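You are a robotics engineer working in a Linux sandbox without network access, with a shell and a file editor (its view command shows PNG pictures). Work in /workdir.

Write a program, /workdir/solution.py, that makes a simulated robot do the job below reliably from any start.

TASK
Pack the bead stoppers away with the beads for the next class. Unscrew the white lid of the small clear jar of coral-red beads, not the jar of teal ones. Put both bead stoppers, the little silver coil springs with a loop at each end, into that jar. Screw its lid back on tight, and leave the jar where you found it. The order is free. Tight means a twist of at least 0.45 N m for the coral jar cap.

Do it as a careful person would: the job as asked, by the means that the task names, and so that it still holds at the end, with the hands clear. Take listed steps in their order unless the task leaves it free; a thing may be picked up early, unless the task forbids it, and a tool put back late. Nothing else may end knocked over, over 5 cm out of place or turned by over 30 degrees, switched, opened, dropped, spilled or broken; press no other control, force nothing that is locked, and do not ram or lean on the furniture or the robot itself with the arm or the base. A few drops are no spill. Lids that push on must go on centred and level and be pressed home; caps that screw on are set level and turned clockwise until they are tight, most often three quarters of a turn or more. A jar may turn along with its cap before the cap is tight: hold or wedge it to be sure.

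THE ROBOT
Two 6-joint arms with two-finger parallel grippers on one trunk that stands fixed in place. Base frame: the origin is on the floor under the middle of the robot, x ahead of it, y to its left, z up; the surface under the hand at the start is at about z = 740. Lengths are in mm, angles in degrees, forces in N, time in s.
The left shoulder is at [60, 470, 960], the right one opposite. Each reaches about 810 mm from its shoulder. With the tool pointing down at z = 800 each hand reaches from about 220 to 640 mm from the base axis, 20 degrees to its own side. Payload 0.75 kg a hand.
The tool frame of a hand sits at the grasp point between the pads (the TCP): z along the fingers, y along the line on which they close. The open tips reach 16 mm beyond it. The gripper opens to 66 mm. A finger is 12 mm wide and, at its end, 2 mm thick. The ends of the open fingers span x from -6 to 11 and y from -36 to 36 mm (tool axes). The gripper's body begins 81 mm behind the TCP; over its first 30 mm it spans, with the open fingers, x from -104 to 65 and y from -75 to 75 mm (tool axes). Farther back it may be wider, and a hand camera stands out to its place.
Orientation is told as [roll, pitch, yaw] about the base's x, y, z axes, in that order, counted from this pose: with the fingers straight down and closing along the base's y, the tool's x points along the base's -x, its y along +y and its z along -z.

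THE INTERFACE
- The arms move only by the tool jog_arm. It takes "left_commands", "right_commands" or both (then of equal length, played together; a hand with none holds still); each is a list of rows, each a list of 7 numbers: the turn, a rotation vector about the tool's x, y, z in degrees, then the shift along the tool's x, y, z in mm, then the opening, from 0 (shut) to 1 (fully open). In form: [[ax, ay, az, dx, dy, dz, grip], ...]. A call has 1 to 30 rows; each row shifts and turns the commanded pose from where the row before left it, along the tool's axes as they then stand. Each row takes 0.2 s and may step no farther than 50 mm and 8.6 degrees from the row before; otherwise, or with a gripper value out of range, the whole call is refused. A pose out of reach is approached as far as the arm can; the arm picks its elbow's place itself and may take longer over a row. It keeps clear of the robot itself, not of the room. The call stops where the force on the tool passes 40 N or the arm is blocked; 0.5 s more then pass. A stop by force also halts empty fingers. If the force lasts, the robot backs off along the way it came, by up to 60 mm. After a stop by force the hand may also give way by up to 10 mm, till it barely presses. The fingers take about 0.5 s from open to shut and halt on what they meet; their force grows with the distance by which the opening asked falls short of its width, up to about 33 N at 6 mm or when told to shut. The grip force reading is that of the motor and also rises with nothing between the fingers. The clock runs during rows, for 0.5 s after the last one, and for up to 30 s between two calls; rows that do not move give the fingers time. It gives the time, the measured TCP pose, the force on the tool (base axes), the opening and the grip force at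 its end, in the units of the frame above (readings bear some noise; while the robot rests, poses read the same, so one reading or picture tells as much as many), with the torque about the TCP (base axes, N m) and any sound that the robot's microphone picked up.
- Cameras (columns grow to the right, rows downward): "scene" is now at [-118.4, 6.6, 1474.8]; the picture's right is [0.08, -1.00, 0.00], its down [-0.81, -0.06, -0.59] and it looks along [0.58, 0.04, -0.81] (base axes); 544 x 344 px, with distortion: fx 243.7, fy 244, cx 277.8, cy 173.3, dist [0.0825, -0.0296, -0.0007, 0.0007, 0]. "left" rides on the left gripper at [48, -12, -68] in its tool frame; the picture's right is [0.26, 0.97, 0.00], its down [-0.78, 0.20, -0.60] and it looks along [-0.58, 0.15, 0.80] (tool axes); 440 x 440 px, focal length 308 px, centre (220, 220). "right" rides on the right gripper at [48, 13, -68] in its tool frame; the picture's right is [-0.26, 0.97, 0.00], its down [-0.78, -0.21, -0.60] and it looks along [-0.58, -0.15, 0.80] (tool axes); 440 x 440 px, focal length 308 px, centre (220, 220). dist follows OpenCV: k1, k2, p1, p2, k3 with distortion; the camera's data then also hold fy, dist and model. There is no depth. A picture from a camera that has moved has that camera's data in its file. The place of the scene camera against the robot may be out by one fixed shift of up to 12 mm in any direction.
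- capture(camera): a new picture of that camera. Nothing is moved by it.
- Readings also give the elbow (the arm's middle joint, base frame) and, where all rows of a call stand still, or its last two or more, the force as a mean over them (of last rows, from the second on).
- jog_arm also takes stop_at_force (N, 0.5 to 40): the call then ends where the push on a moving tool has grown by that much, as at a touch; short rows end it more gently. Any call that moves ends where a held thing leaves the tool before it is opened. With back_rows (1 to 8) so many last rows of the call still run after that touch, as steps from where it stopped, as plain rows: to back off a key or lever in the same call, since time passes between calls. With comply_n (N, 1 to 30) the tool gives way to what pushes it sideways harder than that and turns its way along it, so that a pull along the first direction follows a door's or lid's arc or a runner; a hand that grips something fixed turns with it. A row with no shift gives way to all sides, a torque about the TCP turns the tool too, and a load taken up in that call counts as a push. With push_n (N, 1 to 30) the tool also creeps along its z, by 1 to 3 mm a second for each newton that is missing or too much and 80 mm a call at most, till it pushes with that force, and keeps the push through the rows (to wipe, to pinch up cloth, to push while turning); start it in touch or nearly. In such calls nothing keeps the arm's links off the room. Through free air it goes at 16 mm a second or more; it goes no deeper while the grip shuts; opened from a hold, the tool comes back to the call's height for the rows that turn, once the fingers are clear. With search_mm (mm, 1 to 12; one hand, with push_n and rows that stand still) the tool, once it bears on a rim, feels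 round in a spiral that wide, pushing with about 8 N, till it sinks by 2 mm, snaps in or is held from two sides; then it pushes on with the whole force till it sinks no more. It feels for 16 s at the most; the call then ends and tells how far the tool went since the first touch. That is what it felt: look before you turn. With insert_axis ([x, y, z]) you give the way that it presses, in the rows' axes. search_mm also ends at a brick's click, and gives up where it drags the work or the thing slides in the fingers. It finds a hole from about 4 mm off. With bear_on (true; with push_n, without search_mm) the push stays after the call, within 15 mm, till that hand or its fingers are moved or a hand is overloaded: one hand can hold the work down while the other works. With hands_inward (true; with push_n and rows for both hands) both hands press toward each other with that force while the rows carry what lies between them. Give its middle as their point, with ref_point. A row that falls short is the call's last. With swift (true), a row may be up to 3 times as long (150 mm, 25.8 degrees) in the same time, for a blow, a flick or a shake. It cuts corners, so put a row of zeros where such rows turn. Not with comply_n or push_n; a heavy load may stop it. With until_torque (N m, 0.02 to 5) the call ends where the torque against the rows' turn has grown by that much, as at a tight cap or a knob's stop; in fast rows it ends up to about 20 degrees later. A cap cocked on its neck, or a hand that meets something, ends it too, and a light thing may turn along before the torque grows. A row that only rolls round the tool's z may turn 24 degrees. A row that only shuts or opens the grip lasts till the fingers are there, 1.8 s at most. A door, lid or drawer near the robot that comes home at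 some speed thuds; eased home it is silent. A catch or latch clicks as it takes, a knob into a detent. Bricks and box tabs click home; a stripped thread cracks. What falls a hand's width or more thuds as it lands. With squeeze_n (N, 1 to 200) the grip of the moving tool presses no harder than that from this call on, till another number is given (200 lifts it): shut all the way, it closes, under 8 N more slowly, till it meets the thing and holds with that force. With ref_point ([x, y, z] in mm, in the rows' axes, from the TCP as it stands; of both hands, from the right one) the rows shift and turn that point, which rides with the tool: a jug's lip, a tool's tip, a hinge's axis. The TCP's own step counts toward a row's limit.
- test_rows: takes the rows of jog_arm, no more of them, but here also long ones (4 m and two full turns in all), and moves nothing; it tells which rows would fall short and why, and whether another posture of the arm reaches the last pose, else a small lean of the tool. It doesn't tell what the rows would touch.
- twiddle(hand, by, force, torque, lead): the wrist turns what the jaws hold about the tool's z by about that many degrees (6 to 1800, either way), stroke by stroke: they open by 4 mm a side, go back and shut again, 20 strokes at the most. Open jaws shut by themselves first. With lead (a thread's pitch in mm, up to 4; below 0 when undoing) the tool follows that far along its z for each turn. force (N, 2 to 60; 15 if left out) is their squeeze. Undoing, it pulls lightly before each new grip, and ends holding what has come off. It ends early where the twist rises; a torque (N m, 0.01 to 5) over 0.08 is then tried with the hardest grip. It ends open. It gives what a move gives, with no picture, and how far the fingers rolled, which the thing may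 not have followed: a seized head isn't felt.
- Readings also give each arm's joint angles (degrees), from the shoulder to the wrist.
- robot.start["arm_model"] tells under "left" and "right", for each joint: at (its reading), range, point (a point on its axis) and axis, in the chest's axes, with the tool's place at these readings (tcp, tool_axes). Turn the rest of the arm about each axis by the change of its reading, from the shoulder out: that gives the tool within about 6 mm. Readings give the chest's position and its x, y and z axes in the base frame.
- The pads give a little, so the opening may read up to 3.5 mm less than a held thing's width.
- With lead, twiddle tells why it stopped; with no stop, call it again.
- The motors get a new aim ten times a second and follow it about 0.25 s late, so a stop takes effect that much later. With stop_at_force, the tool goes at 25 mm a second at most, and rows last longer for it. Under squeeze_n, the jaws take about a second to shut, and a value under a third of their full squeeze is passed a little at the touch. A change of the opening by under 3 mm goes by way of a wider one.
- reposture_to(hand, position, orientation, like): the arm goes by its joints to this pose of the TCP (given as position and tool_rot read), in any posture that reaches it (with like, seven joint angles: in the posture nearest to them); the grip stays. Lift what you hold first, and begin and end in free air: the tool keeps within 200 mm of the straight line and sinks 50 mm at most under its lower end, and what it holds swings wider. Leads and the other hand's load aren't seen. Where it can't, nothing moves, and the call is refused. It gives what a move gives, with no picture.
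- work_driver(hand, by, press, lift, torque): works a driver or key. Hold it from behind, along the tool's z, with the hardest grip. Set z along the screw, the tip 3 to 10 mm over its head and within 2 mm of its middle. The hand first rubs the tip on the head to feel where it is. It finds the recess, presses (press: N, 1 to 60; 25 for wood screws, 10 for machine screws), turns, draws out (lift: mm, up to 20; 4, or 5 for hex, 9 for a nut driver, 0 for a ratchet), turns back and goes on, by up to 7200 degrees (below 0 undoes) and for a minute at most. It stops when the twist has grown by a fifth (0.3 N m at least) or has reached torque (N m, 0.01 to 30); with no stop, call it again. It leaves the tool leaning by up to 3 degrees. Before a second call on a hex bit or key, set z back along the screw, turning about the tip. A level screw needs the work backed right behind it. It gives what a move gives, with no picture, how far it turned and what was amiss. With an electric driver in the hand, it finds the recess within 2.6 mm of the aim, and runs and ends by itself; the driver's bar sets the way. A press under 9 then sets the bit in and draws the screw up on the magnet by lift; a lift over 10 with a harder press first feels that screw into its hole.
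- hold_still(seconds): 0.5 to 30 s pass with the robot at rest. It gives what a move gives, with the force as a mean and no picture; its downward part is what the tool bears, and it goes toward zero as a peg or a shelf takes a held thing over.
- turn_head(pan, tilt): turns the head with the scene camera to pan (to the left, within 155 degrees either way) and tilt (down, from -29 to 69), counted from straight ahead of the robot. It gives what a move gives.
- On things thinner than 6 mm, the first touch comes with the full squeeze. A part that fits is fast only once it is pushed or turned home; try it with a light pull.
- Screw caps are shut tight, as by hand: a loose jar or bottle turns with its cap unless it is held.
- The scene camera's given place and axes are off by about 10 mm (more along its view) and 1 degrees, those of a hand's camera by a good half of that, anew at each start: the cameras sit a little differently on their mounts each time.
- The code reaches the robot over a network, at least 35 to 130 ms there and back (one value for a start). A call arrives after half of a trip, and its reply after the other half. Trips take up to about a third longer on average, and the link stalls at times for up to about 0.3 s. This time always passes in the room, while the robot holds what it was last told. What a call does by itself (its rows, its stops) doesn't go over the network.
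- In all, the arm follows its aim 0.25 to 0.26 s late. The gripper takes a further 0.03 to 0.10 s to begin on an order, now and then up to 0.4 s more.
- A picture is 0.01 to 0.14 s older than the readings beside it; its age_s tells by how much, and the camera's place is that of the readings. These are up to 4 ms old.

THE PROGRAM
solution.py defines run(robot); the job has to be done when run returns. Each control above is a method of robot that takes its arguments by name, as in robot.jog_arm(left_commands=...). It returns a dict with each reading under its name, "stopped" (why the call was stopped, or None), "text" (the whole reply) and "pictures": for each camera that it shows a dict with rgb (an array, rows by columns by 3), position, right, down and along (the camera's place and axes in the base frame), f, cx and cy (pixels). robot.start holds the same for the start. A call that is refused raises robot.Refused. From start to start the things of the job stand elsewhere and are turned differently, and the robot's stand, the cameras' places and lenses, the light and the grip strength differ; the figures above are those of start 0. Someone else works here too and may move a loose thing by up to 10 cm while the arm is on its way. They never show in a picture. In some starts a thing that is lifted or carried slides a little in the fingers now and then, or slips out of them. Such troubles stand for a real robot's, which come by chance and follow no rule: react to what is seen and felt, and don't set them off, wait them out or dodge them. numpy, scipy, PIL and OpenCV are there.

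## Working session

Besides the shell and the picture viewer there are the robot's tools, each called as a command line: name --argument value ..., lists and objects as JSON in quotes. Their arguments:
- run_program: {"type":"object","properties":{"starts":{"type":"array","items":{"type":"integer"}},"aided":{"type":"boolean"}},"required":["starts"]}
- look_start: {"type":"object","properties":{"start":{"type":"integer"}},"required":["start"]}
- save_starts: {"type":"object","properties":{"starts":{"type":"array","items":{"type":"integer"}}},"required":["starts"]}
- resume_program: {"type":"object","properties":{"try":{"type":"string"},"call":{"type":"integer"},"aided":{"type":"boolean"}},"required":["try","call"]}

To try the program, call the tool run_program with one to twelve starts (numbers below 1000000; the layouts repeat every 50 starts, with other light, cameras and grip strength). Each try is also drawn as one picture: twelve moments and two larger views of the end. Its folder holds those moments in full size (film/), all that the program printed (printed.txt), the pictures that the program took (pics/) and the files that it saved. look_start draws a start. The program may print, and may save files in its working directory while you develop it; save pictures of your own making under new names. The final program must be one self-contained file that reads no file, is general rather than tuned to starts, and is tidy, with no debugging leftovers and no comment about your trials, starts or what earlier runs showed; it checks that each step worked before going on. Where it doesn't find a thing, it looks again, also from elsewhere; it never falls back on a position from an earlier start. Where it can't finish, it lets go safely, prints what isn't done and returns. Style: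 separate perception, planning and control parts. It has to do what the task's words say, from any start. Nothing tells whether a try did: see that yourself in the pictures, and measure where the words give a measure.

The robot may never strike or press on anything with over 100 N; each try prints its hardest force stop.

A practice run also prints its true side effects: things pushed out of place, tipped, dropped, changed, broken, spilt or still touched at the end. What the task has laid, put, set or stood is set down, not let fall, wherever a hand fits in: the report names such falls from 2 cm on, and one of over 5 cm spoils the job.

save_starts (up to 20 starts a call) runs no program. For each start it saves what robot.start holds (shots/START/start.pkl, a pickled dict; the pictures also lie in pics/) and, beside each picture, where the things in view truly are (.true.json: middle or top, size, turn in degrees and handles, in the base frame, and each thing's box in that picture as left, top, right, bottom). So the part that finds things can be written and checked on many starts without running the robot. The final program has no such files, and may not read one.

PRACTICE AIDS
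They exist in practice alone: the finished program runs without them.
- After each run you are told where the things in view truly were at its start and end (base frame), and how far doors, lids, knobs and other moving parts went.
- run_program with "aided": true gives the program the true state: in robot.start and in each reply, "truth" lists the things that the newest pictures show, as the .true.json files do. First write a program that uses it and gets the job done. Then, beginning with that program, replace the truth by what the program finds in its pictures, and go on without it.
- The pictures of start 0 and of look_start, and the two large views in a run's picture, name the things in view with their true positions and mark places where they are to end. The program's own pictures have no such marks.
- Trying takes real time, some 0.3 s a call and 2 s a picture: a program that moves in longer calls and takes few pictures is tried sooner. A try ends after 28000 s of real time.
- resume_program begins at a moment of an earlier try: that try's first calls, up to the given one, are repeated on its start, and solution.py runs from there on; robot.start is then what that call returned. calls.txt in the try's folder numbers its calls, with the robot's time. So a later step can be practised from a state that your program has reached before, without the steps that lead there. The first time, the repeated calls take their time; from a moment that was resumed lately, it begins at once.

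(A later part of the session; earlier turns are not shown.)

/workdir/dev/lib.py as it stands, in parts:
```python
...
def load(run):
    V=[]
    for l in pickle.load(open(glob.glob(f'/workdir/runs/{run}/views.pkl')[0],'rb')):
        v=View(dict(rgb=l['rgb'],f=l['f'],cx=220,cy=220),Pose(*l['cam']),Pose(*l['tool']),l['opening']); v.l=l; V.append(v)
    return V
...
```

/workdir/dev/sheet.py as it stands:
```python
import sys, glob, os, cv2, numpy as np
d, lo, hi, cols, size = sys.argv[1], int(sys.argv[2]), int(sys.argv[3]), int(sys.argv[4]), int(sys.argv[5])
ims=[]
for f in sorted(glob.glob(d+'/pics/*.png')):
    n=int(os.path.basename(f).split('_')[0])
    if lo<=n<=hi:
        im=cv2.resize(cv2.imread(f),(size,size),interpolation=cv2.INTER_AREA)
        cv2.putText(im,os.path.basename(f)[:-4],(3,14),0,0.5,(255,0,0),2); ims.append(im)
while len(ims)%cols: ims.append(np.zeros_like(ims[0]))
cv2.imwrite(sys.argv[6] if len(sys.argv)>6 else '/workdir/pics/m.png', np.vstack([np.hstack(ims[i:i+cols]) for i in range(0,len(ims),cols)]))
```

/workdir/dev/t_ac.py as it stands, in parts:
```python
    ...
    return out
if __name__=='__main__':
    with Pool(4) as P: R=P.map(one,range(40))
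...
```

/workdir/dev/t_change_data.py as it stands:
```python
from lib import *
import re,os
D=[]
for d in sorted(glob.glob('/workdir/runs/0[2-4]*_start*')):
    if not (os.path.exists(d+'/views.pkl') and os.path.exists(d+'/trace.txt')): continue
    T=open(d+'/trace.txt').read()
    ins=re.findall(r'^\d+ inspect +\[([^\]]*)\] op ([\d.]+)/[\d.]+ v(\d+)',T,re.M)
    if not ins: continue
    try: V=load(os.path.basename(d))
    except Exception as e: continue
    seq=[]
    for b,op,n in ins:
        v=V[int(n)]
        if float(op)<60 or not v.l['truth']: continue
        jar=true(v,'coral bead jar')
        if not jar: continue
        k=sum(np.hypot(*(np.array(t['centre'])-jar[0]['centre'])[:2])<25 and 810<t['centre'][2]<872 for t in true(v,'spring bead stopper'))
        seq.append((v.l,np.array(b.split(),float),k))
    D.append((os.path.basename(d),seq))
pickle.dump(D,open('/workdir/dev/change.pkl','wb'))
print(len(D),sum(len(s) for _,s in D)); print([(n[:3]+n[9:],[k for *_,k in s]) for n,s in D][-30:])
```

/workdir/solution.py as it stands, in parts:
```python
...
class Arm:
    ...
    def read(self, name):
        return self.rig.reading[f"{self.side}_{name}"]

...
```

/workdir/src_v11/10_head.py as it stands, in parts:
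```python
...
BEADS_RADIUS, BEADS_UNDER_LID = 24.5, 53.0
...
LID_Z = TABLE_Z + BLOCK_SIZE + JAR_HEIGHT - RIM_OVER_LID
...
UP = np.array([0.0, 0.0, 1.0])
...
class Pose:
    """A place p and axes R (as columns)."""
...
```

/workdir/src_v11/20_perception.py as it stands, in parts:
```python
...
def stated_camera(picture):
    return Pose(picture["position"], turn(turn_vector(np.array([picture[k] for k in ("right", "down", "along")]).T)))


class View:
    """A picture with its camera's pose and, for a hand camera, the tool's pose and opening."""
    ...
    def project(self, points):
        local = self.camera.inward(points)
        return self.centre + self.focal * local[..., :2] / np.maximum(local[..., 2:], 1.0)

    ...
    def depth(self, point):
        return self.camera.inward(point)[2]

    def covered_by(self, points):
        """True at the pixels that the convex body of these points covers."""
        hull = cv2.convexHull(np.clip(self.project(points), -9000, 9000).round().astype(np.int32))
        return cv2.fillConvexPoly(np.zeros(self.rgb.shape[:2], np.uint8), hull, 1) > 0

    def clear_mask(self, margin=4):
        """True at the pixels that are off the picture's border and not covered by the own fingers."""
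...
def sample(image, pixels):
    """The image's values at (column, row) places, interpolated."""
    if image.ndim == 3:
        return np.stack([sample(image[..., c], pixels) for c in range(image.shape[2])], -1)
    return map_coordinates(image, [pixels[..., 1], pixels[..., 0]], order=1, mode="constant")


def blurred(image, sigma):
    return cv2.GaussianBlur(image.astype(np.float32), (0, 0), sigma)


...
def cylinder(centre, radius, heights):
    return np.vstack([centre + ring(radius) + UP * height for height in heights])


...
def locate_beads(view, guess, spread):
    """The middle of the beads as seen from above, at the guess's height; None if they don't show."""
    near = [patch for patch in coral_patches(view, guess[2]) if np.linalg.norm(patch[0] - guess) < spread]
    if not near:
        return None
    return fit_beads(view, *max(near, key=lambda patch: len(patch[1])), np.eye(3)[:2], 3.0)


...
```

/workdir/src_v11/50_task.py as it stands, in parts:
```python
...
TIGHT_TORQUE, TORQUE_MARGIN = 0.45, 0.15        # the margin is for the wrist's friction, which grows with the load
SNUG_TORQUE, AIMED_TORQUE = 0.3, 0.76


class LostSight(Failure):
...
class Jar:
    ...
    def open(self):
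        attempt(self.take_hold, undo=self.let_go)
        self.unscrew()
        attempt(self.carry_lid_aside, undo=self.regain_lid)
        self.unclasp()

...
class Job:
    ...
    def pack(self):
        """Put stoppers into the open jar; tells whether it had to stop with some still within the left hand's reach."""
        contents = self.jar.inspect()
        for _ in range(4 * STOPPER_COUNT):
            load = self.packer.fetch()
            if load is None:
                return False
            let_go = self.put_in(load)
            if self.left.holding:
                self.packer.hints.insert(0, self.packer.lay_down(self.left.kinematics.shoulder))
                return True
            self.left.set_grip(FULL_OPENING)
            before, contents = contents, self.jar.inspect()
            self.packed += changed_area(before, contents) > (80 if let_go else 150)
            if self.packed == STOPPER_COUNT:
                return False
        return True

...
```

```bash
cd /workdir/dev && sed -i "s#/workdir/runs/0\[2-4\]\*_start\*#/workdir/runs/0[2-5]*_start*#" t_change_data.py && python3 t_change_data.py | head -1 && cat > t_change2.py <<'E'
from lib import *
from multiprocessing import Pool
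D=pickle.load(open('change.pkl','rb'))
def mk(l): return View(dict(rgb=l['rgb'],f=l['f'],cx=220,cy=220),Pose(*l['cam']),Pose(*l['tool']),l['opening'])
def ca(before,after,top,thr):
    (old_view, old_beads), (view, beads) = before, after
    old_shades, shades = (np.log(blurred(seen.rgb, 0.8) + 10) for seen in (old_view, view))
    inside = view.covered_by(cylinder(beads, BEADS_RADIUS - 1, (8, top))) & view.clear_mask()
    offsets = np.argwhere(inside)[:, ::-1] - view.project(beads + UP * 12)
    def changes(x):
        pixels = old_view.project(old_beads + UP * 12) + x[:2] + offsets + offsets @ [[x[2], x[3]], [-x[3], x[2]]] / 50
        change = shades[inside] - sample(old_shades, pixels)
        return change - np.median(change, 0)
    alignment = least_squares(lambda x: changes(x)[::3].ravel(), np.zeros(4), loss="cauchy", f_scale=0.08).x
    m=np.abs(changes(alignment)).max(1)
    return [(m > t).sum() * (view.depth(beads + UP * 20) / view.focal[0]) ** 2 for t in thr]
THR=(0.2,0.25)
def allv(a,b): return sum((ca(a,b,top,THR) for top in (40,46,52)),[])
def one(item):
    name,seq=item
    return [(k1-k0,l1['time']-l0['time'],*allv((mk(l0),b0),(mk(l1),b1)),name) for (l0,b0,k0),(l1,b1,k1) in zip(seq,seq[1:])]
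def fromfile(run,n):
    j=json.load(open(f'/workdir/runs/{run}/pics/{n}_left.json')); j['rgb']=cv2.imread(f'/workdir/runs/{run}/pics/{n}_left.png')[...,::-1]
    v=View(j,stated_camera(j)); return v,locate_beads(v,np.array([400,-200,LID_Z-BEADS_UNDER_LID]),130)
if __name__=='__main__':
    V=[fromfile('055_start149',n) for n in ('068','112','152','175')]
    for a,b in zip(V,V[1:]): print(np.array(allv(a,b)))
    with Pool(4) as P: R=sum(P.map(one,D),[])
    A=np.array([r[:-1] for r in R],float)
    for k in (0,1):
        m=(A[:,0]==k)&(A[:,1]<150); print(k,m.sum()); print(np.percentile(A[m,2:],[0,1,5,50,90,95,99,100],axis=0))
    print([(r[-1],round(r[1]),round(r[3]),round(r[7])) for r in sorted((r for r in R if r[0]==0 and r[1]<150),key=lambda r:-r[3])[:10]])
    print([(r[-1],round(r[1]),round(r[3]),round(r[7])) for r in sorted((r for r in R if r[0]==1),key=lambda r:r[3])[:10]])
E
time python3 t_change2.py
```

```text
139 576
[226.8 187.4 230.  189.1 232.1 189.1]
[96.5 65.  97.2 65.  95.8 64.7]
[20.   5.4 48.2 13.9 77.1 34.3]
0 157
[[  0.    0.    0.    0.    0.    0. ]
 [  0.    0.    0.    0.    0.2   0. ]
 [  2.1   0.    2.2   0.    2.3   0. ]
 [ 15.9   6.   18.1   7.8  20.9   9. ]
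 [ 60.7  33.4  69.8  37.5  82.6  43.5]
 [ 94.3  61.1 120.5  82.1 128.2  71.1]
 [231.8 153.1 283.1 193.5 302.  194.1]
 [509.8 381.7 603.6 463.1 658.3 503.4]]
1 270
[[178.7 122.3 175.5 122.7 175.9 122.3]
 [188.2 137.  189.5 137.3 189.5 139.1]
 [214.  155.9 216.7 158.2 223.  158.8]
 [300.  223.7 306.  226.4 308.6 227.6]
 [390.3 294.3 390.4 297.6 393.8 301.4]
 [409.7 314.9 416.7 321.9 422.9 324.6]
 [479.8 365.2 489.  366.2 490.3 365.5]
 [516.6 402.4 515.8 398.1 522.1 398.1]]
[('021_start38', 69, 382, 503), ('021_start38', 32, 193, 222), ('054_start283', 2, 122, 144), ('026_start64', 3, 117, 172), ('053_start183', 2, 114, 104), ('026_start66', 48, 68, 65), ('023_start66', 3, 65, 80), ('051_start164', 2, 62, 60), ('026_start66', 33, 61, 65), ('025_start33', 2, 60, 69)]
[('023_start66', 64, 122, 122), ('021_start55', 58, 131, 132), ('025_start69', 78, 137, 136), ('026_start66', 56, 137, 140), ('025_start73', 50, 137, 145), ('053_start182', 56, 143, 144), ('051_start163', 65, 148, 150), ('033_start118', 55, 148, 149), ('050_start153', 62, 149, 149), ('051_start171', 65, 149, 154)]
real	2m31.709s
user	4m46.916s
sys	0m1.582s
```

```bash
cd /workdir && python3 - <<'E'
p='src/50_task.py'; s=open(p).read()
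s=s.replace("""SNUG_TORQUE, AIMED_TORQUE = 0.3, 0.76
""","""SNUG_TORQUE, AIMED_TORQUE = 0.3, 0.76
EDGE_ON_AREA, PLAIN_AREA = 50.0, 150.0  # square mm that a stopper in the jar covers: at the least, and beyond doubt
""")
assert "(80 if let_go else 150)" in s
s=s.replace("(80 if let_go else 150)","(EDGE_ON_AREA if let_go else PLAIN_AREA)")
open(p,'w').write(s)
E
./build.sh src/50_task.py && diff final_v11.py solution.py; cp solution.py final_v12.py; cp -r src src_v12; md5sum solution.py
```

```text
1832 solution.py
1125a1126
> EDGE_ON_AREA, PLAIN_AREA = 50.0, 150.0  # square mm that a stopper in the jar covers: at the least, and beyond doubt
1765c1766
<             self.packed += changed_area(before, contents) > (80 if let_go else 150)
---
>             self.packed += changed_area(before, contents) > (EDGE_ON_AREA if let_go else PLAIN_AREA)
c3f36b4b74743d30be6a64fe1612600a  solution.py
```

run_program --starts '[187,188,189,190,191,192,193,194,195,196,197,199]' --aided false

```text
start 187: the program ran to its end; ended at 311 s after 184 calls; force stops 0; side effects: none; picture: runs/056_start187/film.png
truly, at the start (base frame, mm): coral bead jar middle [450.0, -150.0, 836.0], turned -90.0 degrees; spring bead stopper middle [451.0, 30.0, 745.0], turned -173.0 degrees; spring bead stopper middle [537.0, 106.0, 745.0], turned 83.0 degrees; coral jar cap middle [450.0, -150.0, 869.0], turned -90.0 degrees; acrylic block middle [450.0, -150.0, 770.0], turned -90.0 degrees; oval resin pendant middle [630.0, -170.0, 742.0], turned -90.0 degrees; silver band ring middle [600.0, 50.0, 742.0], turned -90.0 degrees; silver signet ring middle [600.0, 10.0, 744.0], turned -90.0 degrees; round resin pendant middle [630.0, -110.0, 742.0], turned -90.0 degrees
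truly, at the end (base frame, mm): coral bead jar middle [449.0, -153.0, 836.0], turned -83.0 degrees; spring bead stopper middle [449.0, -157.0, 836.0], turned 116.0 degrees; spring bead stopper middle [458.0, -144.0, 837.0], turned 138.0 degrees; coral jar cap middle [449.0, -153.0, 869.0], turned -35.0 degrees; acrylic block middle [450.0, -150.0, 770.0], turned -90.0 degrees; oval resin pendant middle [630.0, -170.0, 742.0], turned -90.0 degrees; round resin pendant middle [630.0, -110.0, 742.0], turned -90.0 degrees; tool drawer middle [504.0, 92.0, 637.0], slid to 0.0 (shut 0.0, open 340.0); silver bangle middle [670.0, 30.0, 743.0], turned -90.0 degrees; repair dish middle [640.0, 160.0, 752.0], turned -90.0 degrees; hand mirror middle [685.0, -315.0, 746.0], turned 0.0 degrees; packing drawer middle [504.0, -437.0, 637.0], slid to 0.0 (shut 0.0, open 340.0)
truly, parts that move: packing drawer slides from 0 (shut) to 340 (open) mm: 0 at the start, 0 to 0 on the way, 0 at the end; 25 dollar key slides from 0 (shut) to 2 (open) mm: -0 at the start, -0 to -0 on the way, -0 at the end; tool drawer slides from 0 (shut) to 340 (open) mm: 0 at the start, 0 to 0 on the way, 0 at the end; bead scale tare button slides from 0 (shut) to 2 (open) mm: -0 at the start, -0 to -0 on the way, -0 at the end; lamp timer key slides from 0 (shut) to 2 (open) mm: -0 at the start, -0 to -0 on the way, -0 at the end; lamp tray slides from 0 (shut) to 100 (open) mm: 0 at the start, 0 to 0 on the way, 0 at the end; cleaner start key slides from 0 (shut) to 2 (open) mm: -0 at the start, -0 to -0 on the way, -0 at the end; 50 dollar key slides from 0 (shut) to 2 (open) mm: -0 at the start, -0 to -0 on the way, -0 at the end
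Both stoppers are in the jar and its lid is tight.

start 188: the program ran to its end; ended at 322 s after 203 calls; force stops 0; side effects: none; picture: runs/056_start188/film.png
truly, at the start (base frame, mm): coral bead jar middle [450.0, -200.0, 836.0], turned -90.0 degrees; spring bead stopper middle [431.0, 85.0, 745.0], turned 102.0 degrees; spring bead stopper middle [484.0, 43.0, 745.0], turned -132.0 degrees; coral jar cap middle [450.0, -200.0, 869.0], turned -90.0 degrees; acrylic block middle [450.0, -200.0, 770.0], turned -90.0 degrees; silver band ring middle [600.0, 0.0, 742.0], turned -90.0 degrees; silver signet ring middle [600.0, -40.0, 744.0], turned -90.0 degrees
truly, at the end (base frame, mm): coral bead jar middle [451.0, -201.0, 836.0], turned -85.0 degrees; spring bead stopper middle [459.0, -194.0, 838.0], turned 147.0 degrees; spring bead stopper middle [451.0, -208.0, 838.0], turned -64.0 degrees; coral jar cap middle [451.0, -201.0, 869.0], turned -23.0 degrees; acrylic block middle [450.0, -200.0, 770.0], turned -90.0 degrees; silver signet ring middle [600.0, -40.0, 744.0], turned -90.0 degrees; oval resin pendant middle [630.0, -220.0, 742.0], turned -90.0 degrees; round resin pendant middle [630.0, -160.0, 742.0], turned -90.0 degrees; silver band ring middle [600.0, 0.0, 742.0], turned -90.0 degrees; tool drawer middle [504.0, 42.0, 637.0], slid to 0.0 (shut 0.0, open 340.0); silver bangle middle [670.0, -20.0, 743.0], turned -90.0 degrees; repair dish middle [640.0, 110.0, 752.0], turned -90.0 degrees; hand mirror middle [685.0, -365.0, 746.0], turned 0.0 degrees; cleaner start key middle [764.0, 44.0, 783.0], slid to -0.0 (shut 0.0, open 2.0); lamp timer key middle [860.0, -210.0, 826.0], slid to -0.0 (shut 0.0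, open 2.0); packing drawer middle [504.0, -487.0, 637.0], slid to 0.0 (shut 0.0, open 340.0)
truly, parts that move: tool drawer slides from 0 (shut) to 340 (open) mm: 0 at the start, 0 to 0 on the way, 0 at the end; cleaner start key slides from 0 (shut) to 2 (open) mm: -0 at the start, -0 to -0 on the way, -0 at the end; packing drawer slides from 0 (shut) to 340 (open) mm: 0 at the start, 0 to 0 on the way, 0 at the end; lamp timer key slides from 0 (shut) to 2 (open) mm: -0 at the start, -0 to -0 on the way, -0 at the end; lamp tray slides from 0 (shut) to 100 (open) mm: 0 at the start, 0 to 0 on the way, 0 at the end; bead scale tare button slides from 0 (shut) to 2 (open) mm: -0 at the start, -0 to -0 on the way, -0 at the end; turntable key slides from 0 (shut) to 2 (open) mm: -0 at the start, -0 to -0 on the way, -0 at the end
Both stoppers are in the jar and its lid is tight.

start 189: the program ran to its end; ended at 335 s after 196 calls; force stops 0; side effects: none; picture: runs/056_start189/film.png
truly, at the start (base frame, mm): coral bead jar middle [350.0, -200.0, 836.0], turned -90.0 degrees; spring bead stopper middle [357.0, 103.0, 745.0], turned 91.0 degrees; spring bead stopper middle [410.0, 42.0, 745.0], turned 97.0 degrees; coral jar cap middle [350.0, -200.0, 869.0], turned -90.0 degrees; acrylic block middle [350.0, -200.0, 770.0], turned -90.0 degrees; silver band ring middle [500.0, 0.0, 742.0], turned -90.0 degrees; silver signet ring middle [500.0, -40.0, 744.0], turned -90.0 degrees; repair dish middle [540.0, 110.0, 752.0], turned -90.0 degrees; oval resin pendant middle [530.0, -220.0, 742.0], turned -90.0 degrees; silver bangle middle [570.0, -20.0, 743.0], turned -90.0 degrees; round resin pendant middle [530.0, -160.0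, 742.0], turned -90.0 degrees
truly, at the end (base frame, mm): coral bead jar middle [352.0, -199.0, 836.0], turned -90.0 degrees; spring bead stopper middle [355.0, -204.0, 839.0], turned 137.0 degrees; spring bead stopper middle [343.0, -201.0, 842.0], turned 99.0 degrees; coral jar cap middle [352.0, -199.0, 869.0], turned -29.0 degrees; acrylic block middle [350.0, -200.0, 770.0], turned -90.0 degrees; oval resin pendant middle [530.0, -220.0, 742.0], turned -90.0 degrees; round resin pendant middle [530.0, -160.0, 742.0], turned -90.0 degrees; silver bangle middle [570.0, -20.0, 743.0], turned -90.0 degrees; repair dish middle [540.0, 110.0, 752.0], turned -90.0 degrees; hand mirror middle [585.0, -365.0, 746.0], turned 0.0 degrees; bead dish middle [515.0, 260.0, 757.0], turned -90.0 degrees
truly, parts that move: bead scale tare button slides from 0 (shut) to 2 (open) mm: -0 at the start, -0 to -0 on the way, -0 at the end; lamp timer key slides from 0 (shut) to 2 (open) mm: -0 at the start, -0 to -0 on the way, -0 at the end; lamp tray slides from 0 (shut) to 100 (open) mm: 0 at the start, 0 to 0 on the way, 0 at the end; cleaner start key slides from 0 (shut) to 2 (open) mm: -0 at the start, -0 to -0 on the way, -0 at the end; turntable plate turns from 0 (shut) to 360 (open) degrees: -0 at the start, -0 to -0 on the way, -0 at the end; turntable key slides from 0 (shut) to 2 (open) mm: -0 at the start, -0 to -0 on the way, -0 at the end; cleaner lid turns from 0 (shut) to 100 (open) degrees: -0 at the start, -0 to -0 on the way, -0 at the end
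Both stoppers are in the jar and its lid is tight.

start 190: the program ran to its end; ended at 315 s after 195 calls; force stops 0; side effects: none; picture: runs/056_start190/film.png
truly, at the start (base frame, mm): coral bead jar middle [350.0, -150.0, 836.0], turned -90.0 degrees; spring bead stopper middle [359.0, 180.0, 745.0], turned -123.0 degrees; spring bead stopper middle [394.0, 49.0, 745.0], turned -171.0 degrees; coral jar cap middle [350.0, -150.0, 869.0], turned -90.0 degrees; acrylic block middle [350.0, -150.0, 770.0], turned -90.0 degrees; oval resin pendant middle [530.0, -170.0, 742.0], turned -90.0 degrees; round resin pendant middle [530.0, -110.0, 742.0], turned -90.0 degrees; silver band ring middle [500.0, 50.0, 742.0], turned -90.0 degrees; silver signet ring middle [500.0, 10.0, 744.0], turned -90.0 degrees; repair dish middle [540.0, 160.0, 752.0], turned -90.0 degrees; hand mirror middle [585.0, -315.0, 746.0], turned 0.0 degrees; silver bangle middle [570.0, 30.0, 743.0], turned -90.0 degrees
truly, at the end (base frame, mm): coral bead jar middle [349.0, -150.0, 836.0], turned -90.0 degrees; spring bead stopper middle [336.0, -147.0, 839.0], turned 155.0 degrees; spring bead stopper middle [353.0, -154.0, 839.0], turned 56.0 degrees; coral jar cap middle [349.0, -150.0, 869.0], turned -20.0 degrees; acrylic block middle [350.0, -150.0, 770.0], turned -90.0 degrees; oval resin pendant middle [530.0, -170.0, 742.0], turned -90.0 degrees; round resin pendant middle [530.0, -110.0, 742.0], turned -90.0 degrees; silver bangle middle [570.0, 30.0, 743.0], turned -90.0 degrees; repair dish middle [540.0, 160.0, 752.0], turned -90.0 degrees; hand mirror middle [585.0, -315.0, 746.0], turned 0.0 degrees; bead dish middle [515.0, 310.0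, 757.0], turned -90.0 degrees
truly, parts that move: turntable key slides from 0 (shut) to 2 (open) mm: -0 at the start, -0 to -0 on the way, -0 at the end; bead scale tare button slides from 0 (shut) to 2 (open) mm: -0 at the start, -0 to -0 on the way, -0 at the end; lamp timer key slides from 0 (shut) to 2 (open) mm: -0 at the start, -0 to -0 on the way, -0 at the end; lamp tray slides from 0 (shut) to 100 (open) mm: 0 at the start, 0 to 0 on the way, 0 at the end; cleaner start key slides from 0 (shut) to 2 (open) mm: -0 at the start, -0 to -0 on the way, -0 at the end; turntable plate turns from 0 (shut) to 360 (open) degrees: -0 at the start, -0 to -0 on the way, -0 at the end; cleaner lid turns from 0 (shut) to 100 (open) degrees: -0 at the start, -0 to -0 on the way, -0 at the end
Both stoppers are in the jar and its lid is tight.

start 191: the program ran to its end; ended at 276 s after 170 calls; force stops 0; side effects: none; picture: runs/056_start191/film.png
truly, at the start (base frame, mm): coral bead jar middle [450.0, -150.0, 836.0], turned -90.0 degrees; spring bead stopper middle [330.0, 30.0, 745.0], turned -178.0 degrees; spring bead stopper middle [498.0, 82.0, 745.0], turned -80.0 degrees; coral jar cap middle [450.0, -150.0, 869.0], turned -90.0 degrees; acrylic block middle [450.0, -150.0, 770.0], turned -90.0 degrees
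truly, at the end (base frame, mm): coral bead jar middle [447.0, -150.0, 836.0], turned -83.0 degrees; spring bead stopper middle [452.0, -152.0, 840.0], turned 137.0 degrees; spring bead stopper middle [435.0, -156.0, 835.0], turned -69.0 degrees; coral jar cap middle [447.0, -150.0, 869.0], turned -25.0 degrees; acrylic block middle [450.0, -150.0, 770.0], turned -90.0 degrees; oval resin pendant middle [630.0, -170.0, 742.0], turned -90.0 degrees; round resin pendant middle [630.0, -110.0, 742.0], turned -90.0 degrees; tool drawer middle [504.0, 92.0, 637.0], slid to 0.0 (shut 0.0, open 340.0); silver bangle middle [670.0, 30.0, 743.0], turned -90.0 degrees; repair dish middle [640.0, 160.0, 752.0], turned -90.0 degrees; hand mirror middle [685.0, -315.0, 746.0], turned 0.0 degrees; packing drawer middle [504.0, -437.0, 637.0], slid to 0.0 (shut 0.0, open 340.0)
truly, parts that move: tool drawer slides from 0 (shut) to 340 (open) mm: 0 at the start, 0 to 0 on the way, 0 at the end; cleaner start key slides from 0 (shut) to 2 (open) mm: -0 at the start, -0 to -0 on the way, -0 at the end; packing drawer slides from 0 (shut) to 340 (open) mm: 0 at the start, 0 to 0 on the way, 0 at the end; lamp timer key slides from 0 (shut) to 2 (open) mm: -0 at the start, -0 to -0 on the way, -0 at the end; lamp tray slides from 0 (shut) to 100 (open) mm: 0 at the start, 0 to 0 on the way, 0 at the end; turntable plate turns from 0 (shut) to 360 (open) degrees: -0 at the start, -0 to -0 on the way, -0 at the end; bead scale tare button slides from 0 (shut) to 2 (open) mm: -0 at the start, -0 to -0 on the way, -0 at the end; turntable key slides from 0 (shut) to 2 (open) mm: -0 at the start, -0 to -0 on the way, -0 at the end
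Both stoppers are in the jar and its lid is tight.

start 192: the program ran to its end; ended at 292 s after 175 calls; force stops 0; side effects: none; picture: runs/056_start192/film.png
truly, at the start (base frame, mm): coral bead jar middle [400.0, -200.0, 836.0], turned -90.0 degrees; spring bead stopper middle [387.0, 82.0, 745.0], turned 19.0 degrees; spring bead stopper middle [453.0, 89.0, 745.0], turned 131.0 degrees; coral jar cap middle [400.0, -200.0, 869.0], turned -90.0 degrees; acrylic block middle [400.0, -200.0, 770.0], turned -90.0 degrees; silver band ring middle [550.0, 0.0, 742.0], turned -90.0 degrees
truly, at the end (base frame, mm): coral bead jar middle [401.0, -200.0, 836.0], turned -90.0 degrees; spring bead stopper middle [391.0, -209.0, 834.0], turned -60.0 degrees; spring bead stopper middle [405.0, -203.0, 840.0], turned 128.0 degrees; coral jar cap middle [401.0, -200.0, 869.0], turned -27.0 degrees; acrylic block middle [400.0, -200.0, 770.0], turned -90.0 degrees; oval resin pendant middle [580.0, -220.0, 742.0], turned -90.0 degrees; round resin pendant middle [580.0, -160.0, 742.0], turned -90.0 degrees; tool drawer middle [454.0, 42.0, 637.0], slid to 0.0 (shut 0.0, open 340.0); silver bangle middle [620.0, -20.0, 743.0], turned -90.0 degrees; repair dish middle [590.0, 110.0, 752.0], turned -90.0 degrees; hand mirror middle [635.0, -365.0, 746.0], turned 0.0 degrees; packing drawer middle [454.0, -487.0, 637.0], slid to 0.0 (shut 0.0, open 340.0); bead dish middle [565.0, 260.0, 757.0], turned -90.0 degrees
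truly, parts that move: tool drawer slides from 0 (shut) to 340 (open) mm: 0 at the start, 0 to 0 on the way, 0 at the end; cleaner start key slides from 0 (shut) to 2 (open) mm: -0 at the start, -0 to -0 on the way, -0 at the end; packing drawer slides from 0 (shut) to 340 (open) mm: 0 at the start, 0 to 0 on the way, 0 at the end; lamp timer key slides from 0 (shut) to 2 (open) mm: -0 at the start, -0 to -0 on the way, -0 at the end; lamp tray slides from 0 (shut) to 100 (open) mm: 0 at the start, 0 to 0 on the way, 0 at the end; bead scale tare button slides from 0 (shut) to 2 (open) mm: -0 at the start, -0 to -0 on the way, -0 at the end; 50 dollar key slides from 0 (shut) to 2 (open) mm: -0 at the start, -0 to -0 on the way, -0 at the end; reader OK key slides from 0 (shut) to 2 (open) mm: -0 at the start, -0 to -0 on the way, -0 at the end
Both stoppers are in the jar and its lid is tight.

start 193: the program ran to its end; ended at 294 s after 177 calls; force stops 0; side effects: none; picture: runs/056_start193/film.png
truly, at the start (base frame, mm): coral bead jar middle [350.0, -200.0, 836.0], turned -90.0 degrees; spring bead stopper middle [396.0, 98.0, 745.0], turned 12.0 degrees; coral jar cap middle [350.0, -200.0, 869.0], turned -90.0 degrees; acrylic block middle [350.0, -200.0, 770.0], turned -90.0 degrees; silver band ring middle [500.0, 0.0, 742.0], turned -90.0 degrees; silver signet ring middle [500.0, -40.0, 744.0], turned -90.0 degrees; repair dish middle [540.0, 110.0, 752.0], turned -90.0 degrees; oval resin pendant middle [530.0, -220.0, 742.0], turned -90.0 degrees; round resin pendant middle [530.0, -160.0, 742.0], turned -90.0 degrees; silver bangle middle [570.0, -20.0, 743.0], turned -90.0 degrees; bead dish middle [515.0, 260.0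, 757.0], turned -90.0 degrees
truly, at the end (base frame, mm): coral bead jar middle [349.0, -200.0, 836.0], turned -92.0 degrees; spring bead stopper middle [363.0, -200.0, 839.0], turned 102.0 degrees; spring bead stopper middle [347.0, -206.0, 838.0], turned -75.0 degrees; coral jar cap middle [349.0, -200.0, 869.0], turned -27.0 degrees; acrylic block middle [350.0, -200.0, 770.0], turned -90.0 degrees; round resin pendant middle [530.0, -160.0, 742.0], turned -90.0 degrees; oval resin pendant middle [530.0, -220.0, 742.0], turned -90.0 degrees; silver bangle middle [570.0, -20.0, 743.0], turned -90.0 degrees; repair dish middle [540.0, 110.0, 752.0], turned -90.0 degrees; hand mirror middle [585.0, -365.0, 746.0], turned 0.0 degrees; bead dish middle [515.0, 260.0, 757.0], turned -90.0 degrees
truly, parts that move: bead scale tare button slides from 0 (shut) to 2 (open) mm: -0 at the start, -0 to -0 on the way, -0 at the end; cleaner start key slides from 0 (shut) to 2 (open) mm: -0 at the start, -0 to -0 on the way, -0 at the end; lamp timer key slides from 0 (shut) to 2 (open) mm: -0 at the start, -0 to -0 on the way, -0 at the end; lamp tray slides from 0 (shut) to 100 (open) mm: 0 at the start, 0 to 0 on the way, 0 at the end; turntable key slides from 0 (shut) to 2 (open) mm: -0 at the start, -0 to -0 on the way, -0 at the end; turntable plate turns from 0 (shut) to 360 (open) degrees: -0 at the start, -0 to -0 on the way, -0 at the end; cleaner lid turns from 0 (shut) to 100 (open) degrees: -0 at the start, -0 to -0 on the way, -0 at the end
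Both stoppers are in the jar and its lid is tight.

start 194: the program ran to its end; ended at 309 s after 186 calls; force stops 0; side effects: none; picture: runs/056_start194/film.png
truly, at the start (base frame, mm): coral bead jar middle [350.0, -100.0, 836.0], turned -90.0 degrees; spring bead stopper middle [356.0, 206.0, 745.0], turned 80.0 degrees; spring bead stopper middle [394.0, 118.0, 745.0], turned -44.0 degrees; coral jar cap middle [350.0, -100.0, 869.0], turned -90.0 degrees; acrylic block middle [350.0, -100.0, 770.0], turned -90.0 degrees; silver band ring middle [500.0, 100.0, 742.0], turned -90.0 degrees; silver signet ring middle [500.0, 60.0, 744.0], turned -90.0 degrees; repair dish middle [540.0, 210.0, 752.0], turned -90.0 degrees; silver bangle middle [570.0, 80.0, 743.0], turned -90.0 degrees; bead dish middle [515.0, 360.0, 757.0], turned -90.0 degrees; oval resin pendant middle [530.0, -120.0, 742.0], turned -90.0 degrees; round resin pendant middle [530.0, -60.0, 742.0], turned -90.0 degrees; cleaner start key middle [664.0, 144.0, 783.0], slid to -0.0 (shut 0.0, open 2.0); teal jar cap middle [600.0, 400.0, 809.0], turned -90.0 degrees
truly, at the end (base frame, mm): coral bead jar middle [348.0, -101.0, 836.0], turned -90.0 degrees; spring bead stopper middle [363.0, -100.0, 837.0], turned 96.0 degrees; spring bead stopper middle [345.0, -106.0, 835.0], turned -68.0 degrees; coral jar cap middle [348.0, -101.0, 869.0], turned -27.0 degrees; acrylic block middle [350.0, -100.0, 770.0], turned -90.0 degrees; round resin pendant middle [530.0, -60.0, 742.0], turned -90.0 degrees; oval resin pendant middle [530.0, -120.0, 742.0], turned -90.0 degrees; silver bangle middle [570.0, 80.0, 743.0], turned -90.0 degrees; repair dish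 middle [540.0, 210.0, 752.0], turned -90.0 degrees; hand mirror middle [585.0, -265.0, 746.0], turned 0.0 degrees; bead dish middle [515.0, 360.0, 757.0], turned -90.0 degrees
truly, parts that move: cleaner start key slides from 0 (shut) to 2 (open) mm: -0 at the start, -0 to -0 on the way, -0 at the end; bead scale tare button slides from 0 (shut) to 2 (open) mm: -0 at the start, -0 to -0 on the way, -0 at the end; turntable key slides from 0 (shut) to 2 (open) mm: -0 at the start, -0 to -0 on the way, -0 at the end; 10 dollar key slides from 0 (shut) to 2 (open) mm: -0 at the start, -0 to -0 on the way, -0 at the end; 25 dollar key slides from 0 (shut) to 2 (open) mm: -0 at the start, -0 to -0 on the way, -0 at the end; lamp timer key slides from 0 (shut) to 2 (open) mm: -0 at the start, -0 to -0 on the way, -0 at the end; lamp tray slides from 0 (shut) to 100 (open) mm: 0 at the start, 0 to 0 on the way, 0 at the end; turntable plate turns from 0 (shut) to 360 (open) degrees: -0 at the start, -0 to -0 on the way, -0 at the end
Both stoppers are in the jar and its lid is tight.

start 195: the program ran to its end; ended at 263 s after 158 calls; force stops 0; side effects: none; picture: runs/056_start195/film.png
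truly, at the start (base frame, mm): coral bead jar middle [350.0, -150.0, 836.0], turned -90.0 degrees; spring bead stopper middle [317.0, 99.0, 745.0], turned -122.0 degrees; spring bead stopper middle [392.0, 146.0, 745.0], turned -178.0 degrees; coral jar cap middle [350.0, -150.0, 869.0], turned -90.0 degrees; acrylic block middle [350.0, -150.0, 770.0], turned -90.0 degrees; oval resin pendant middle [530.0, -170.0, 742.0], turned -90.0 degrees; round resin pendant middle [530.0, -110.0, 742.0], turned -90.0 degrees; silver band ring middle [500.0, 50.0, 742.0], turned -90.0 degrees; silver signet ring middle [500.0, 10.0, 744.0], turned -90.0 degrees; repair dish middle [540.0, 160.0, 752.0], turned -90.0 degrees; silver bangle middle [570.0, 30.0, 743.0], turned -90.0 degrees
truly, at the end (base frame, mm): coral bead jar middle [349.0, -151.0, 836.0], turned -92.0 degrees; spring bead stopper middle [341.0, -157.0, 836.0], turned -69.0 degrees; spring bead stopper middle [351.0, -153.0, 835.0], turned 107.0 degrees; coral jar cap middle [349.0, -151.0, 869.0], turned -29.0 degrees; acrylic block middle [350.0, -150.0, 770.0], turned -90.0 degrees; silver signet ring middle [500.0, 10.0, 744.0], turned -90.0 degrees; oval resin pendant middle [530.0, -170.0, 742.0], turned -90.0 degrees; round resin pendant middle [530.0, -110.0, 742.0], turned -90.0 degrees; silver bangle middle [570.0, 30.0, 743.0], turned -90.0 degrees; repair dish middle [540.0, 160.0, 752.0], turned -90.0 degrees; hand mirror middle [585.0, -315.0, 746.0], turned 0.0 degrees; bead dish middle [515.0, 310.0, 757.0], turned -90.0 degrees
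truly, parts that move: bead scale tare button slides from 0 (shut) to 2 (open) mm: -0 at the start, -0 to -0 on the way, -0 at the end; turntable key slides from 0 (shut) to 2 (open) mm: -0 at the start, -0 to -0 on the way, -0 at the end; lamp timer key slides from 0 (shut) to 2 (open) mm: -0 at the start, -0 to -0 on the way, -0 at the end; 10 dollar key slides from 0 (shut) to 2 (open) mm: -0 at the start, -0 to -0 on the way, -0 at the end; lamp tray slides from 0 (shut) to 100 (open) mm: 0 at the start, 0 to 0 on the way, 0 at the end; cleaner start key slides from 0 (shut) to 2 (open) mm: -0 at the start, -0 to -0 on the way, -0 at the end; 25 dollar key slides from 0 (shut) to 2 (open) mm: -0 at the start, -0 to -0 on the way, -0 at the end; 50 dollar key slides from 0 (shut) to 2 (open) mm: -0 at the start, -0 to -0 on the way, -0 at the end
Both stoppers are in the jar and its lid is tight.

start 196: the program ran to its end; ended at 330 s after 190 calls; force stops 0; side effects: none; picture: runs/056_start196/film.png
truly, at the start (base frame, mm): coral bead jar middle [400.0, -200.0, 836.0], turned -90.0 degrees; spring bead stopper middle [292.0, 20.0, 745.0], turned 165.0 degrees; spring bead stopper middle [417.0, 56.0, 745.0], turned -17.0 degrees; coral jar cap middle [400.0, -200.0, 869.0], turned -90.0 degrees; acrylic block middle [400.0, -200.0, 770.0], turned -90.0 degrees; silver band ring middle [550.0, 0.0, 742.0], turned -90.0 degrees; silver signet ring middle [550.0, -40.0, 744.0], turned -90.0 degrees; repair dish middle [590.0, 110.0, 752.0], turned -90.0 degrees
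truly, at the end (base frame, mm): coral bead jar middle [399.0, -201.0, 836.0], turned -90.0 degrees; spring bead stopper middle [408.0, -193.0, 837.0], turned 146.0 degrees; spring bead stopper middle [397.0, -207.0, 838.0], turned -71.0 degrees; coral jar cap middle [399.0, -201.0, 869.0], turned -31.0 degrees; acrylic block middle [400.0, -200.0, 770.0], turned -90.0 degrees; silver signet ring middle [550.0, -40.0, 744.0], turned -90.0 degrees; oval resin pendant middle [580.0, -220.0, 742.0], turned -90.0 degrees; round resin pendant middle [580.0, -160.0, 742.0], turned -90.0 degrees; silver band ring middle [550.0, 0.0, 742.0], turned -90.0 degrees; tool drawer middle [454.0, 42.0, 637.0], slid to 0.0 (shut 0.0, open 340.0); silver bangle middle [620.0, -20.0, 743.0], turned -90.0 degrees; repair dish middle [590.0, 110.0, 752.0], turned -90.0 degrees; hand mirror middle [635.0, -365.0, 746.0], turned 0.0 degrees; cleaner start key middle [714.0, 44.0, 783.0], slid to -0.0 (shut 0.0, open 2.0); lamp timer key middle [810.0, -210.0, 826.0], slid to -0.0 (shut 0.0, open 2.0); packing drawer middle [454.0, -487.0, 637.0], slid to 0.0 (shut 0.0, open 340.0)
truly, parts that move: tool drawer slides from 0 (shut) to 340 (open) mm: 0 at the start, 0 to 0 on the way, 0 at the end; cleaner start key slides from 0 (shut) to 2 (open) mm: -0 at the start, -0 to -0 on the way, -0 at the end; packing drawer slides from 0 (shut) to 340 (open) mm: 0 at the start, 0 to 0 on the way, 0 at the end; lamp timer key slides from 0 (shut) to 2 (open) mm: -0 at the start, -0 to -0 on the way, -0 at the end; lamp tray slides from 0 (shut) to 100 (open) mm: 0 at the start, 0 to 0 on the way, 0 at the end; turntable plate turns from 0 (shut) to 360 (open) degrees: -0 at the start, -0 to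 -0 on the way, -0 at the end; turntable key slides from 0 (shut) to 2 (open) mm: -0 at the start, -0 to -0 on the way, -0 at the end
Both stoppers are in the jar and its lid is tight.

start 197: the program ran to its end; ended at 796 s after 473 calls; force stops 0; side effects: none; picture: runs/056_start197/film.png
truly, at the start (base frame, mm): coral bead jar middle [400.0, -200.0, 836.0], turned -90.0 degrees; spring bead stopper middle [416.0, -16.0, 745.0], turned -143.0 degrees; spring bead stopper middle [483.0, 74.0, 745.0], turned -82.0 degrees; coral jar cap middle [400.0, -200.0, 869.0], turned -90.0 degrees; acrylic block middle [400.0, -200.0, 770.0], turned -90.0 degrees; oval resin pendant middle [580.0, -220.0, 742.0], turned -90.0 degrees; round resin pendant middle [580.0, -160.0, 742.0], turned -90.0 degrees; silver band ring middle [550.0, 0.0, 742.0], turned -90.0 degrees; silver signet ring middle [550.0, -40.0, 744.0], turned -90.0 degrees; repair dish middle [590.0, 110.0, 752.0], turned -90.0 degrees; hand mirror middle [635.0, -365.0, 746.0], turned 0.0 degrees; tool drawer middle [454.0, 42.0, 637.0], slid to 0.0 (shut 0.0, open 340.0)
truly, at the end (base frame, mm): coral bead jar middle [401.0, -199.0, 836.0], turned -90.0 degrees; spring bead stopper middle [414.0, -195.0, 837.0], turned 111.0 degrees; spring bead stopper middle [399.0, -203.0, 834.0], turned -63.0 degrees; coral jar cap middle [401.0, -199.0, 869.0], turned 27.0 degrees; acrylic block middle [400.0, -200.0, 770.0], turned -90.0 degrees; oval resin pendant middle [580.0, -220.0, 742.0], turned -90.0 degrees; round resin pendant middle [580.0, -160.0, 742.0], turned -90.0 degrees; tool drawer middle [454.0, 42.0, 637.0], slid to 0.0 (shut 0.0, open 340.0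); silver bangle middle [620.0, -20.0, 743.0], turned -90.0 degrees; repair dish middle [590.0, 110.0, 752.0], turned -90.0 degrees; hand mirror middle [635.0, -365.0, 746.0], turned 0.0 degrees; bead dish middle [565.0, 260.0, 757.0], turned -90.0 degrees; packing drawer middle [454.0, -487.0, 637.0], slid to 0.0 (shut 0.0, open 340.0)
truly, parts that move: tool drawer slides from 0 (shut) to 340 (open) mm: 0 at the start, 0 to 0 on the way, 0 at the end; bead scale tare button slides from 0 (shut) to 2 (open) mm: -0 at the start, -0 to -0 on the way, -0 at the end; packing drawer slides from 0 (shut) to 340 (open) mm: 0 at the start, 0 to 0 on the way, 0 at the end; 10 dollar key slides from 0 (shut) to 2 (open) mm: -0 at the start, -0 to -0 on the way, -0 at the end; lamp timer key slides from 0 (shut) to 2 (open) mm: -0 at the start, -0 to -0 on the way, -0 at the end; lamp tray slides from 0 (shut) to 100 (open) mm: 0 at the start, 0 to 0 on the way, 0 at the end; cleaner start key slides from 0 (shut) to 2 (open) mm: -0 at the start, -0 to -0 on the way, -0 at the end; turntable key slides from 0 (shut) to 2 (open) mm: -0 at the start, -0 to -0 on the way, -0 at the end
Both stoppers are in the jar and its lid is tight.

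start 199: the program ran to its end; ended at 299 s after 184 calls; force stops 0; side effects: none; picture: runs/056_start199/film.png
truly, at the start (base frame, mm): coral bead jar middle [400.0, -200.0, 836.0], turned -90.0 degrees; spring bead stopper middle [379.0, 29.0, 745.0], turned 143.0 degrees; spring bead stopper middle [489.0, -15.0, 745.0], turned 174.0 degrees; coral jar cap middle [400.0, -200.0, 869.0], turned -90.0 degrees; acrylic block middle [400.0, -200.0, 770.0], turned -90.0 degrees; oval resin pendant middle [580.0, -220.0, 742.0], turned -90.0 degrees; round resin pendant middle [580.0, -160.0, 742.0], turned -90.0 degrees; silver band ring middle [550.0, 0.0, 742.0], turned -90.0 degrees; silver signet ring middle [550.0, -40.0, 744.0], turned -90.0 degrees; repair dish middle [590.0, 110.0, 752.0], turned -90.0 degrees
truly, at the end (base frame, mm): coral bead jar middle [398.0, -202.0, 836.0], turned -90.0 degrees; spring bead stopper middle [403.0, -201.0, 837.0], turned 98.0 degrees; spring bead stopper middle [391.0, -201.0, 831.0], turned -95.0 degrees; coral jar cap middle [398.0, -202.0, 869.0], turned -26.0 degrees; acrylic block middle [400.0, -200.0, 770.0], turned -90.0 degrees; oval resin pendant middle [580.0, -220.0, 742.0], turned -90.0 degrees; round resin pendant middle [580.0, -160.0, 742.0], turned -90.0 degrees; tool drawer middle [454.0, 42.0, 637.0], slid to 0.0 (shut 0.0, open 340.0); silver bangle middle [620.0, -20.0, 743.0], turned -90.0 degrees; repair dish middle [590.0, 110.0, 752.0], turned -90.0 degrees; hand mirror middle [635.0, -365.0, 746.0], turned 0.0 degrees; packing drawer middle [454.0, -487.0, 637.0], slid to 0.0 (shut 0.0, open 340.0); bead dish middle [565.0, 260.0, 757.0], turned -90.0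 degrees
truly, parts that move: packing drawer slides from 0 (shut) to 340 (open) mm: 0 at the start, 0 to 0 on the way, 0 at the end; tool drawer slides from 0 (shut) to 340 (open) mm: 0 at the start, 0 to 0 on the way, 0 at the end; lamp timer key slides from 0 (shut) to 2 (open) mm: -0 at the start, -0 to -0 on the way, -0 at the end; lamp tray slides from 0 (shut) to 100 (open) mm: 0 at the start, 0 to 0 on the way, 0 at the end; bead scale tare button slides from 0 (shut) to 2 (open) mm: -0 at the start, -0 to -0 on the way, -0 at the end; cleaner start key slides from 0 (shut) to 2 (open) mm: -0 at the start, -0 to -0 on the way, -0 at the end; turntable key slides from 0 (shut) to 2 (open) mm: -0 at the start, -0 to -0 on the way, -0 at the end
Both stoppers are in the jar and its lid is tight.
```

```bash
cd /workdir && for d in runs/056_*; do echo $d $(grep -c reposture_to $d/calls.txt) $(grep -ci "stop" $d/calls.txt); done; head -5 runs/056_start197/calls.txt; grep -n "reposture" runs/056_start197/calls.txt | tr '\n' ';'; ls runs/056_start197/pics/*.png | wc -l; python3 dev/sheet.py runs/056_start197 50 330 9 200 pics/m.png; ls runs/056_start197/pics/*.png | xargs -n1 basename | tr '\n' ' '
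```

```text
runs/056_start187 4 0
runs/056_start188 4 0
runs/056_start189 4 0
runs/056_start190 4 0
runs/056_start191 4 0
runs/056_start192 4 0
runs/056_start193 4 0
runs/056_start194 4 0
runs/056_start195 4 0
runs/056_start196 4 0
runs/056_start197 9 0
runs/056_start199 4 0
1 0.8 s reposture_to
2 2.0 s reposture_to
3 2.3 s capture
4 5.0 s capture
5 7.5 s jog_arm
1:1 0.8 s reposture_to;2:2 2.0 s reposture_to;127:127 226.9 s reposture_to;154:154 273.3 s reposture_to;175:175 310.8 s reposture_to;248:248 416.5 s reposture_to;329:329 562.4 s reposture_to;376:376 644.5 s reposture_to;400:400 684.2 s reposture_to;96
000_left.png 000_right.png 000_scene.png 003_left.png 004_scene.png 008_left.png 012_left.png 014_left.png 018_left.png 020_left.png 027_left.png 029_left.png 032_left.png 036_left.png 039_left.png 040_left.png 043_right.png 049_right.png 054_right.png 061_left.png 073_left.png 076_left.png 081_left.png 086_left.png 090_left.png 093_left.png 099_left.png 106_left.png 110_left.png 117_left.png 123_left.png 130_left.png 134_left.png 140_left.png 157_left.png 161_left.png 165_left.png 169_left.png 172_left.png 176_left.png 189_left.png 199_left.png 212_left.png 220_left.png 223_left.png 225_right.png 231_left.png 235_left.png 242_left.png 247_left.png 249_left.png 250_right.png 259_left.png 284_right.png 290_left.png 295_left.png 297_left.png 301_left.png 303_left.png 308_left.png 310_left.png 312_left.png 317_left.png 319_left.png 320_left.png 322_right.png 327_right.png 332_right.png 341_left.png 350_left.png 352_left.png 356_left.png 361_left.png 366_left.png 378_left.png 391_left.png 394_left.png 398_left.png 401_left.png 406_left.png 425_left.png 428_left.png 435_left.png 440_left.png 455_left.png 468_left.png 470_left.png 474_left.png 483_left.png 485_right.png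 488_left.png 495_left.png 497_left.png 498_right.png 506_left.png 522_right.png 
```

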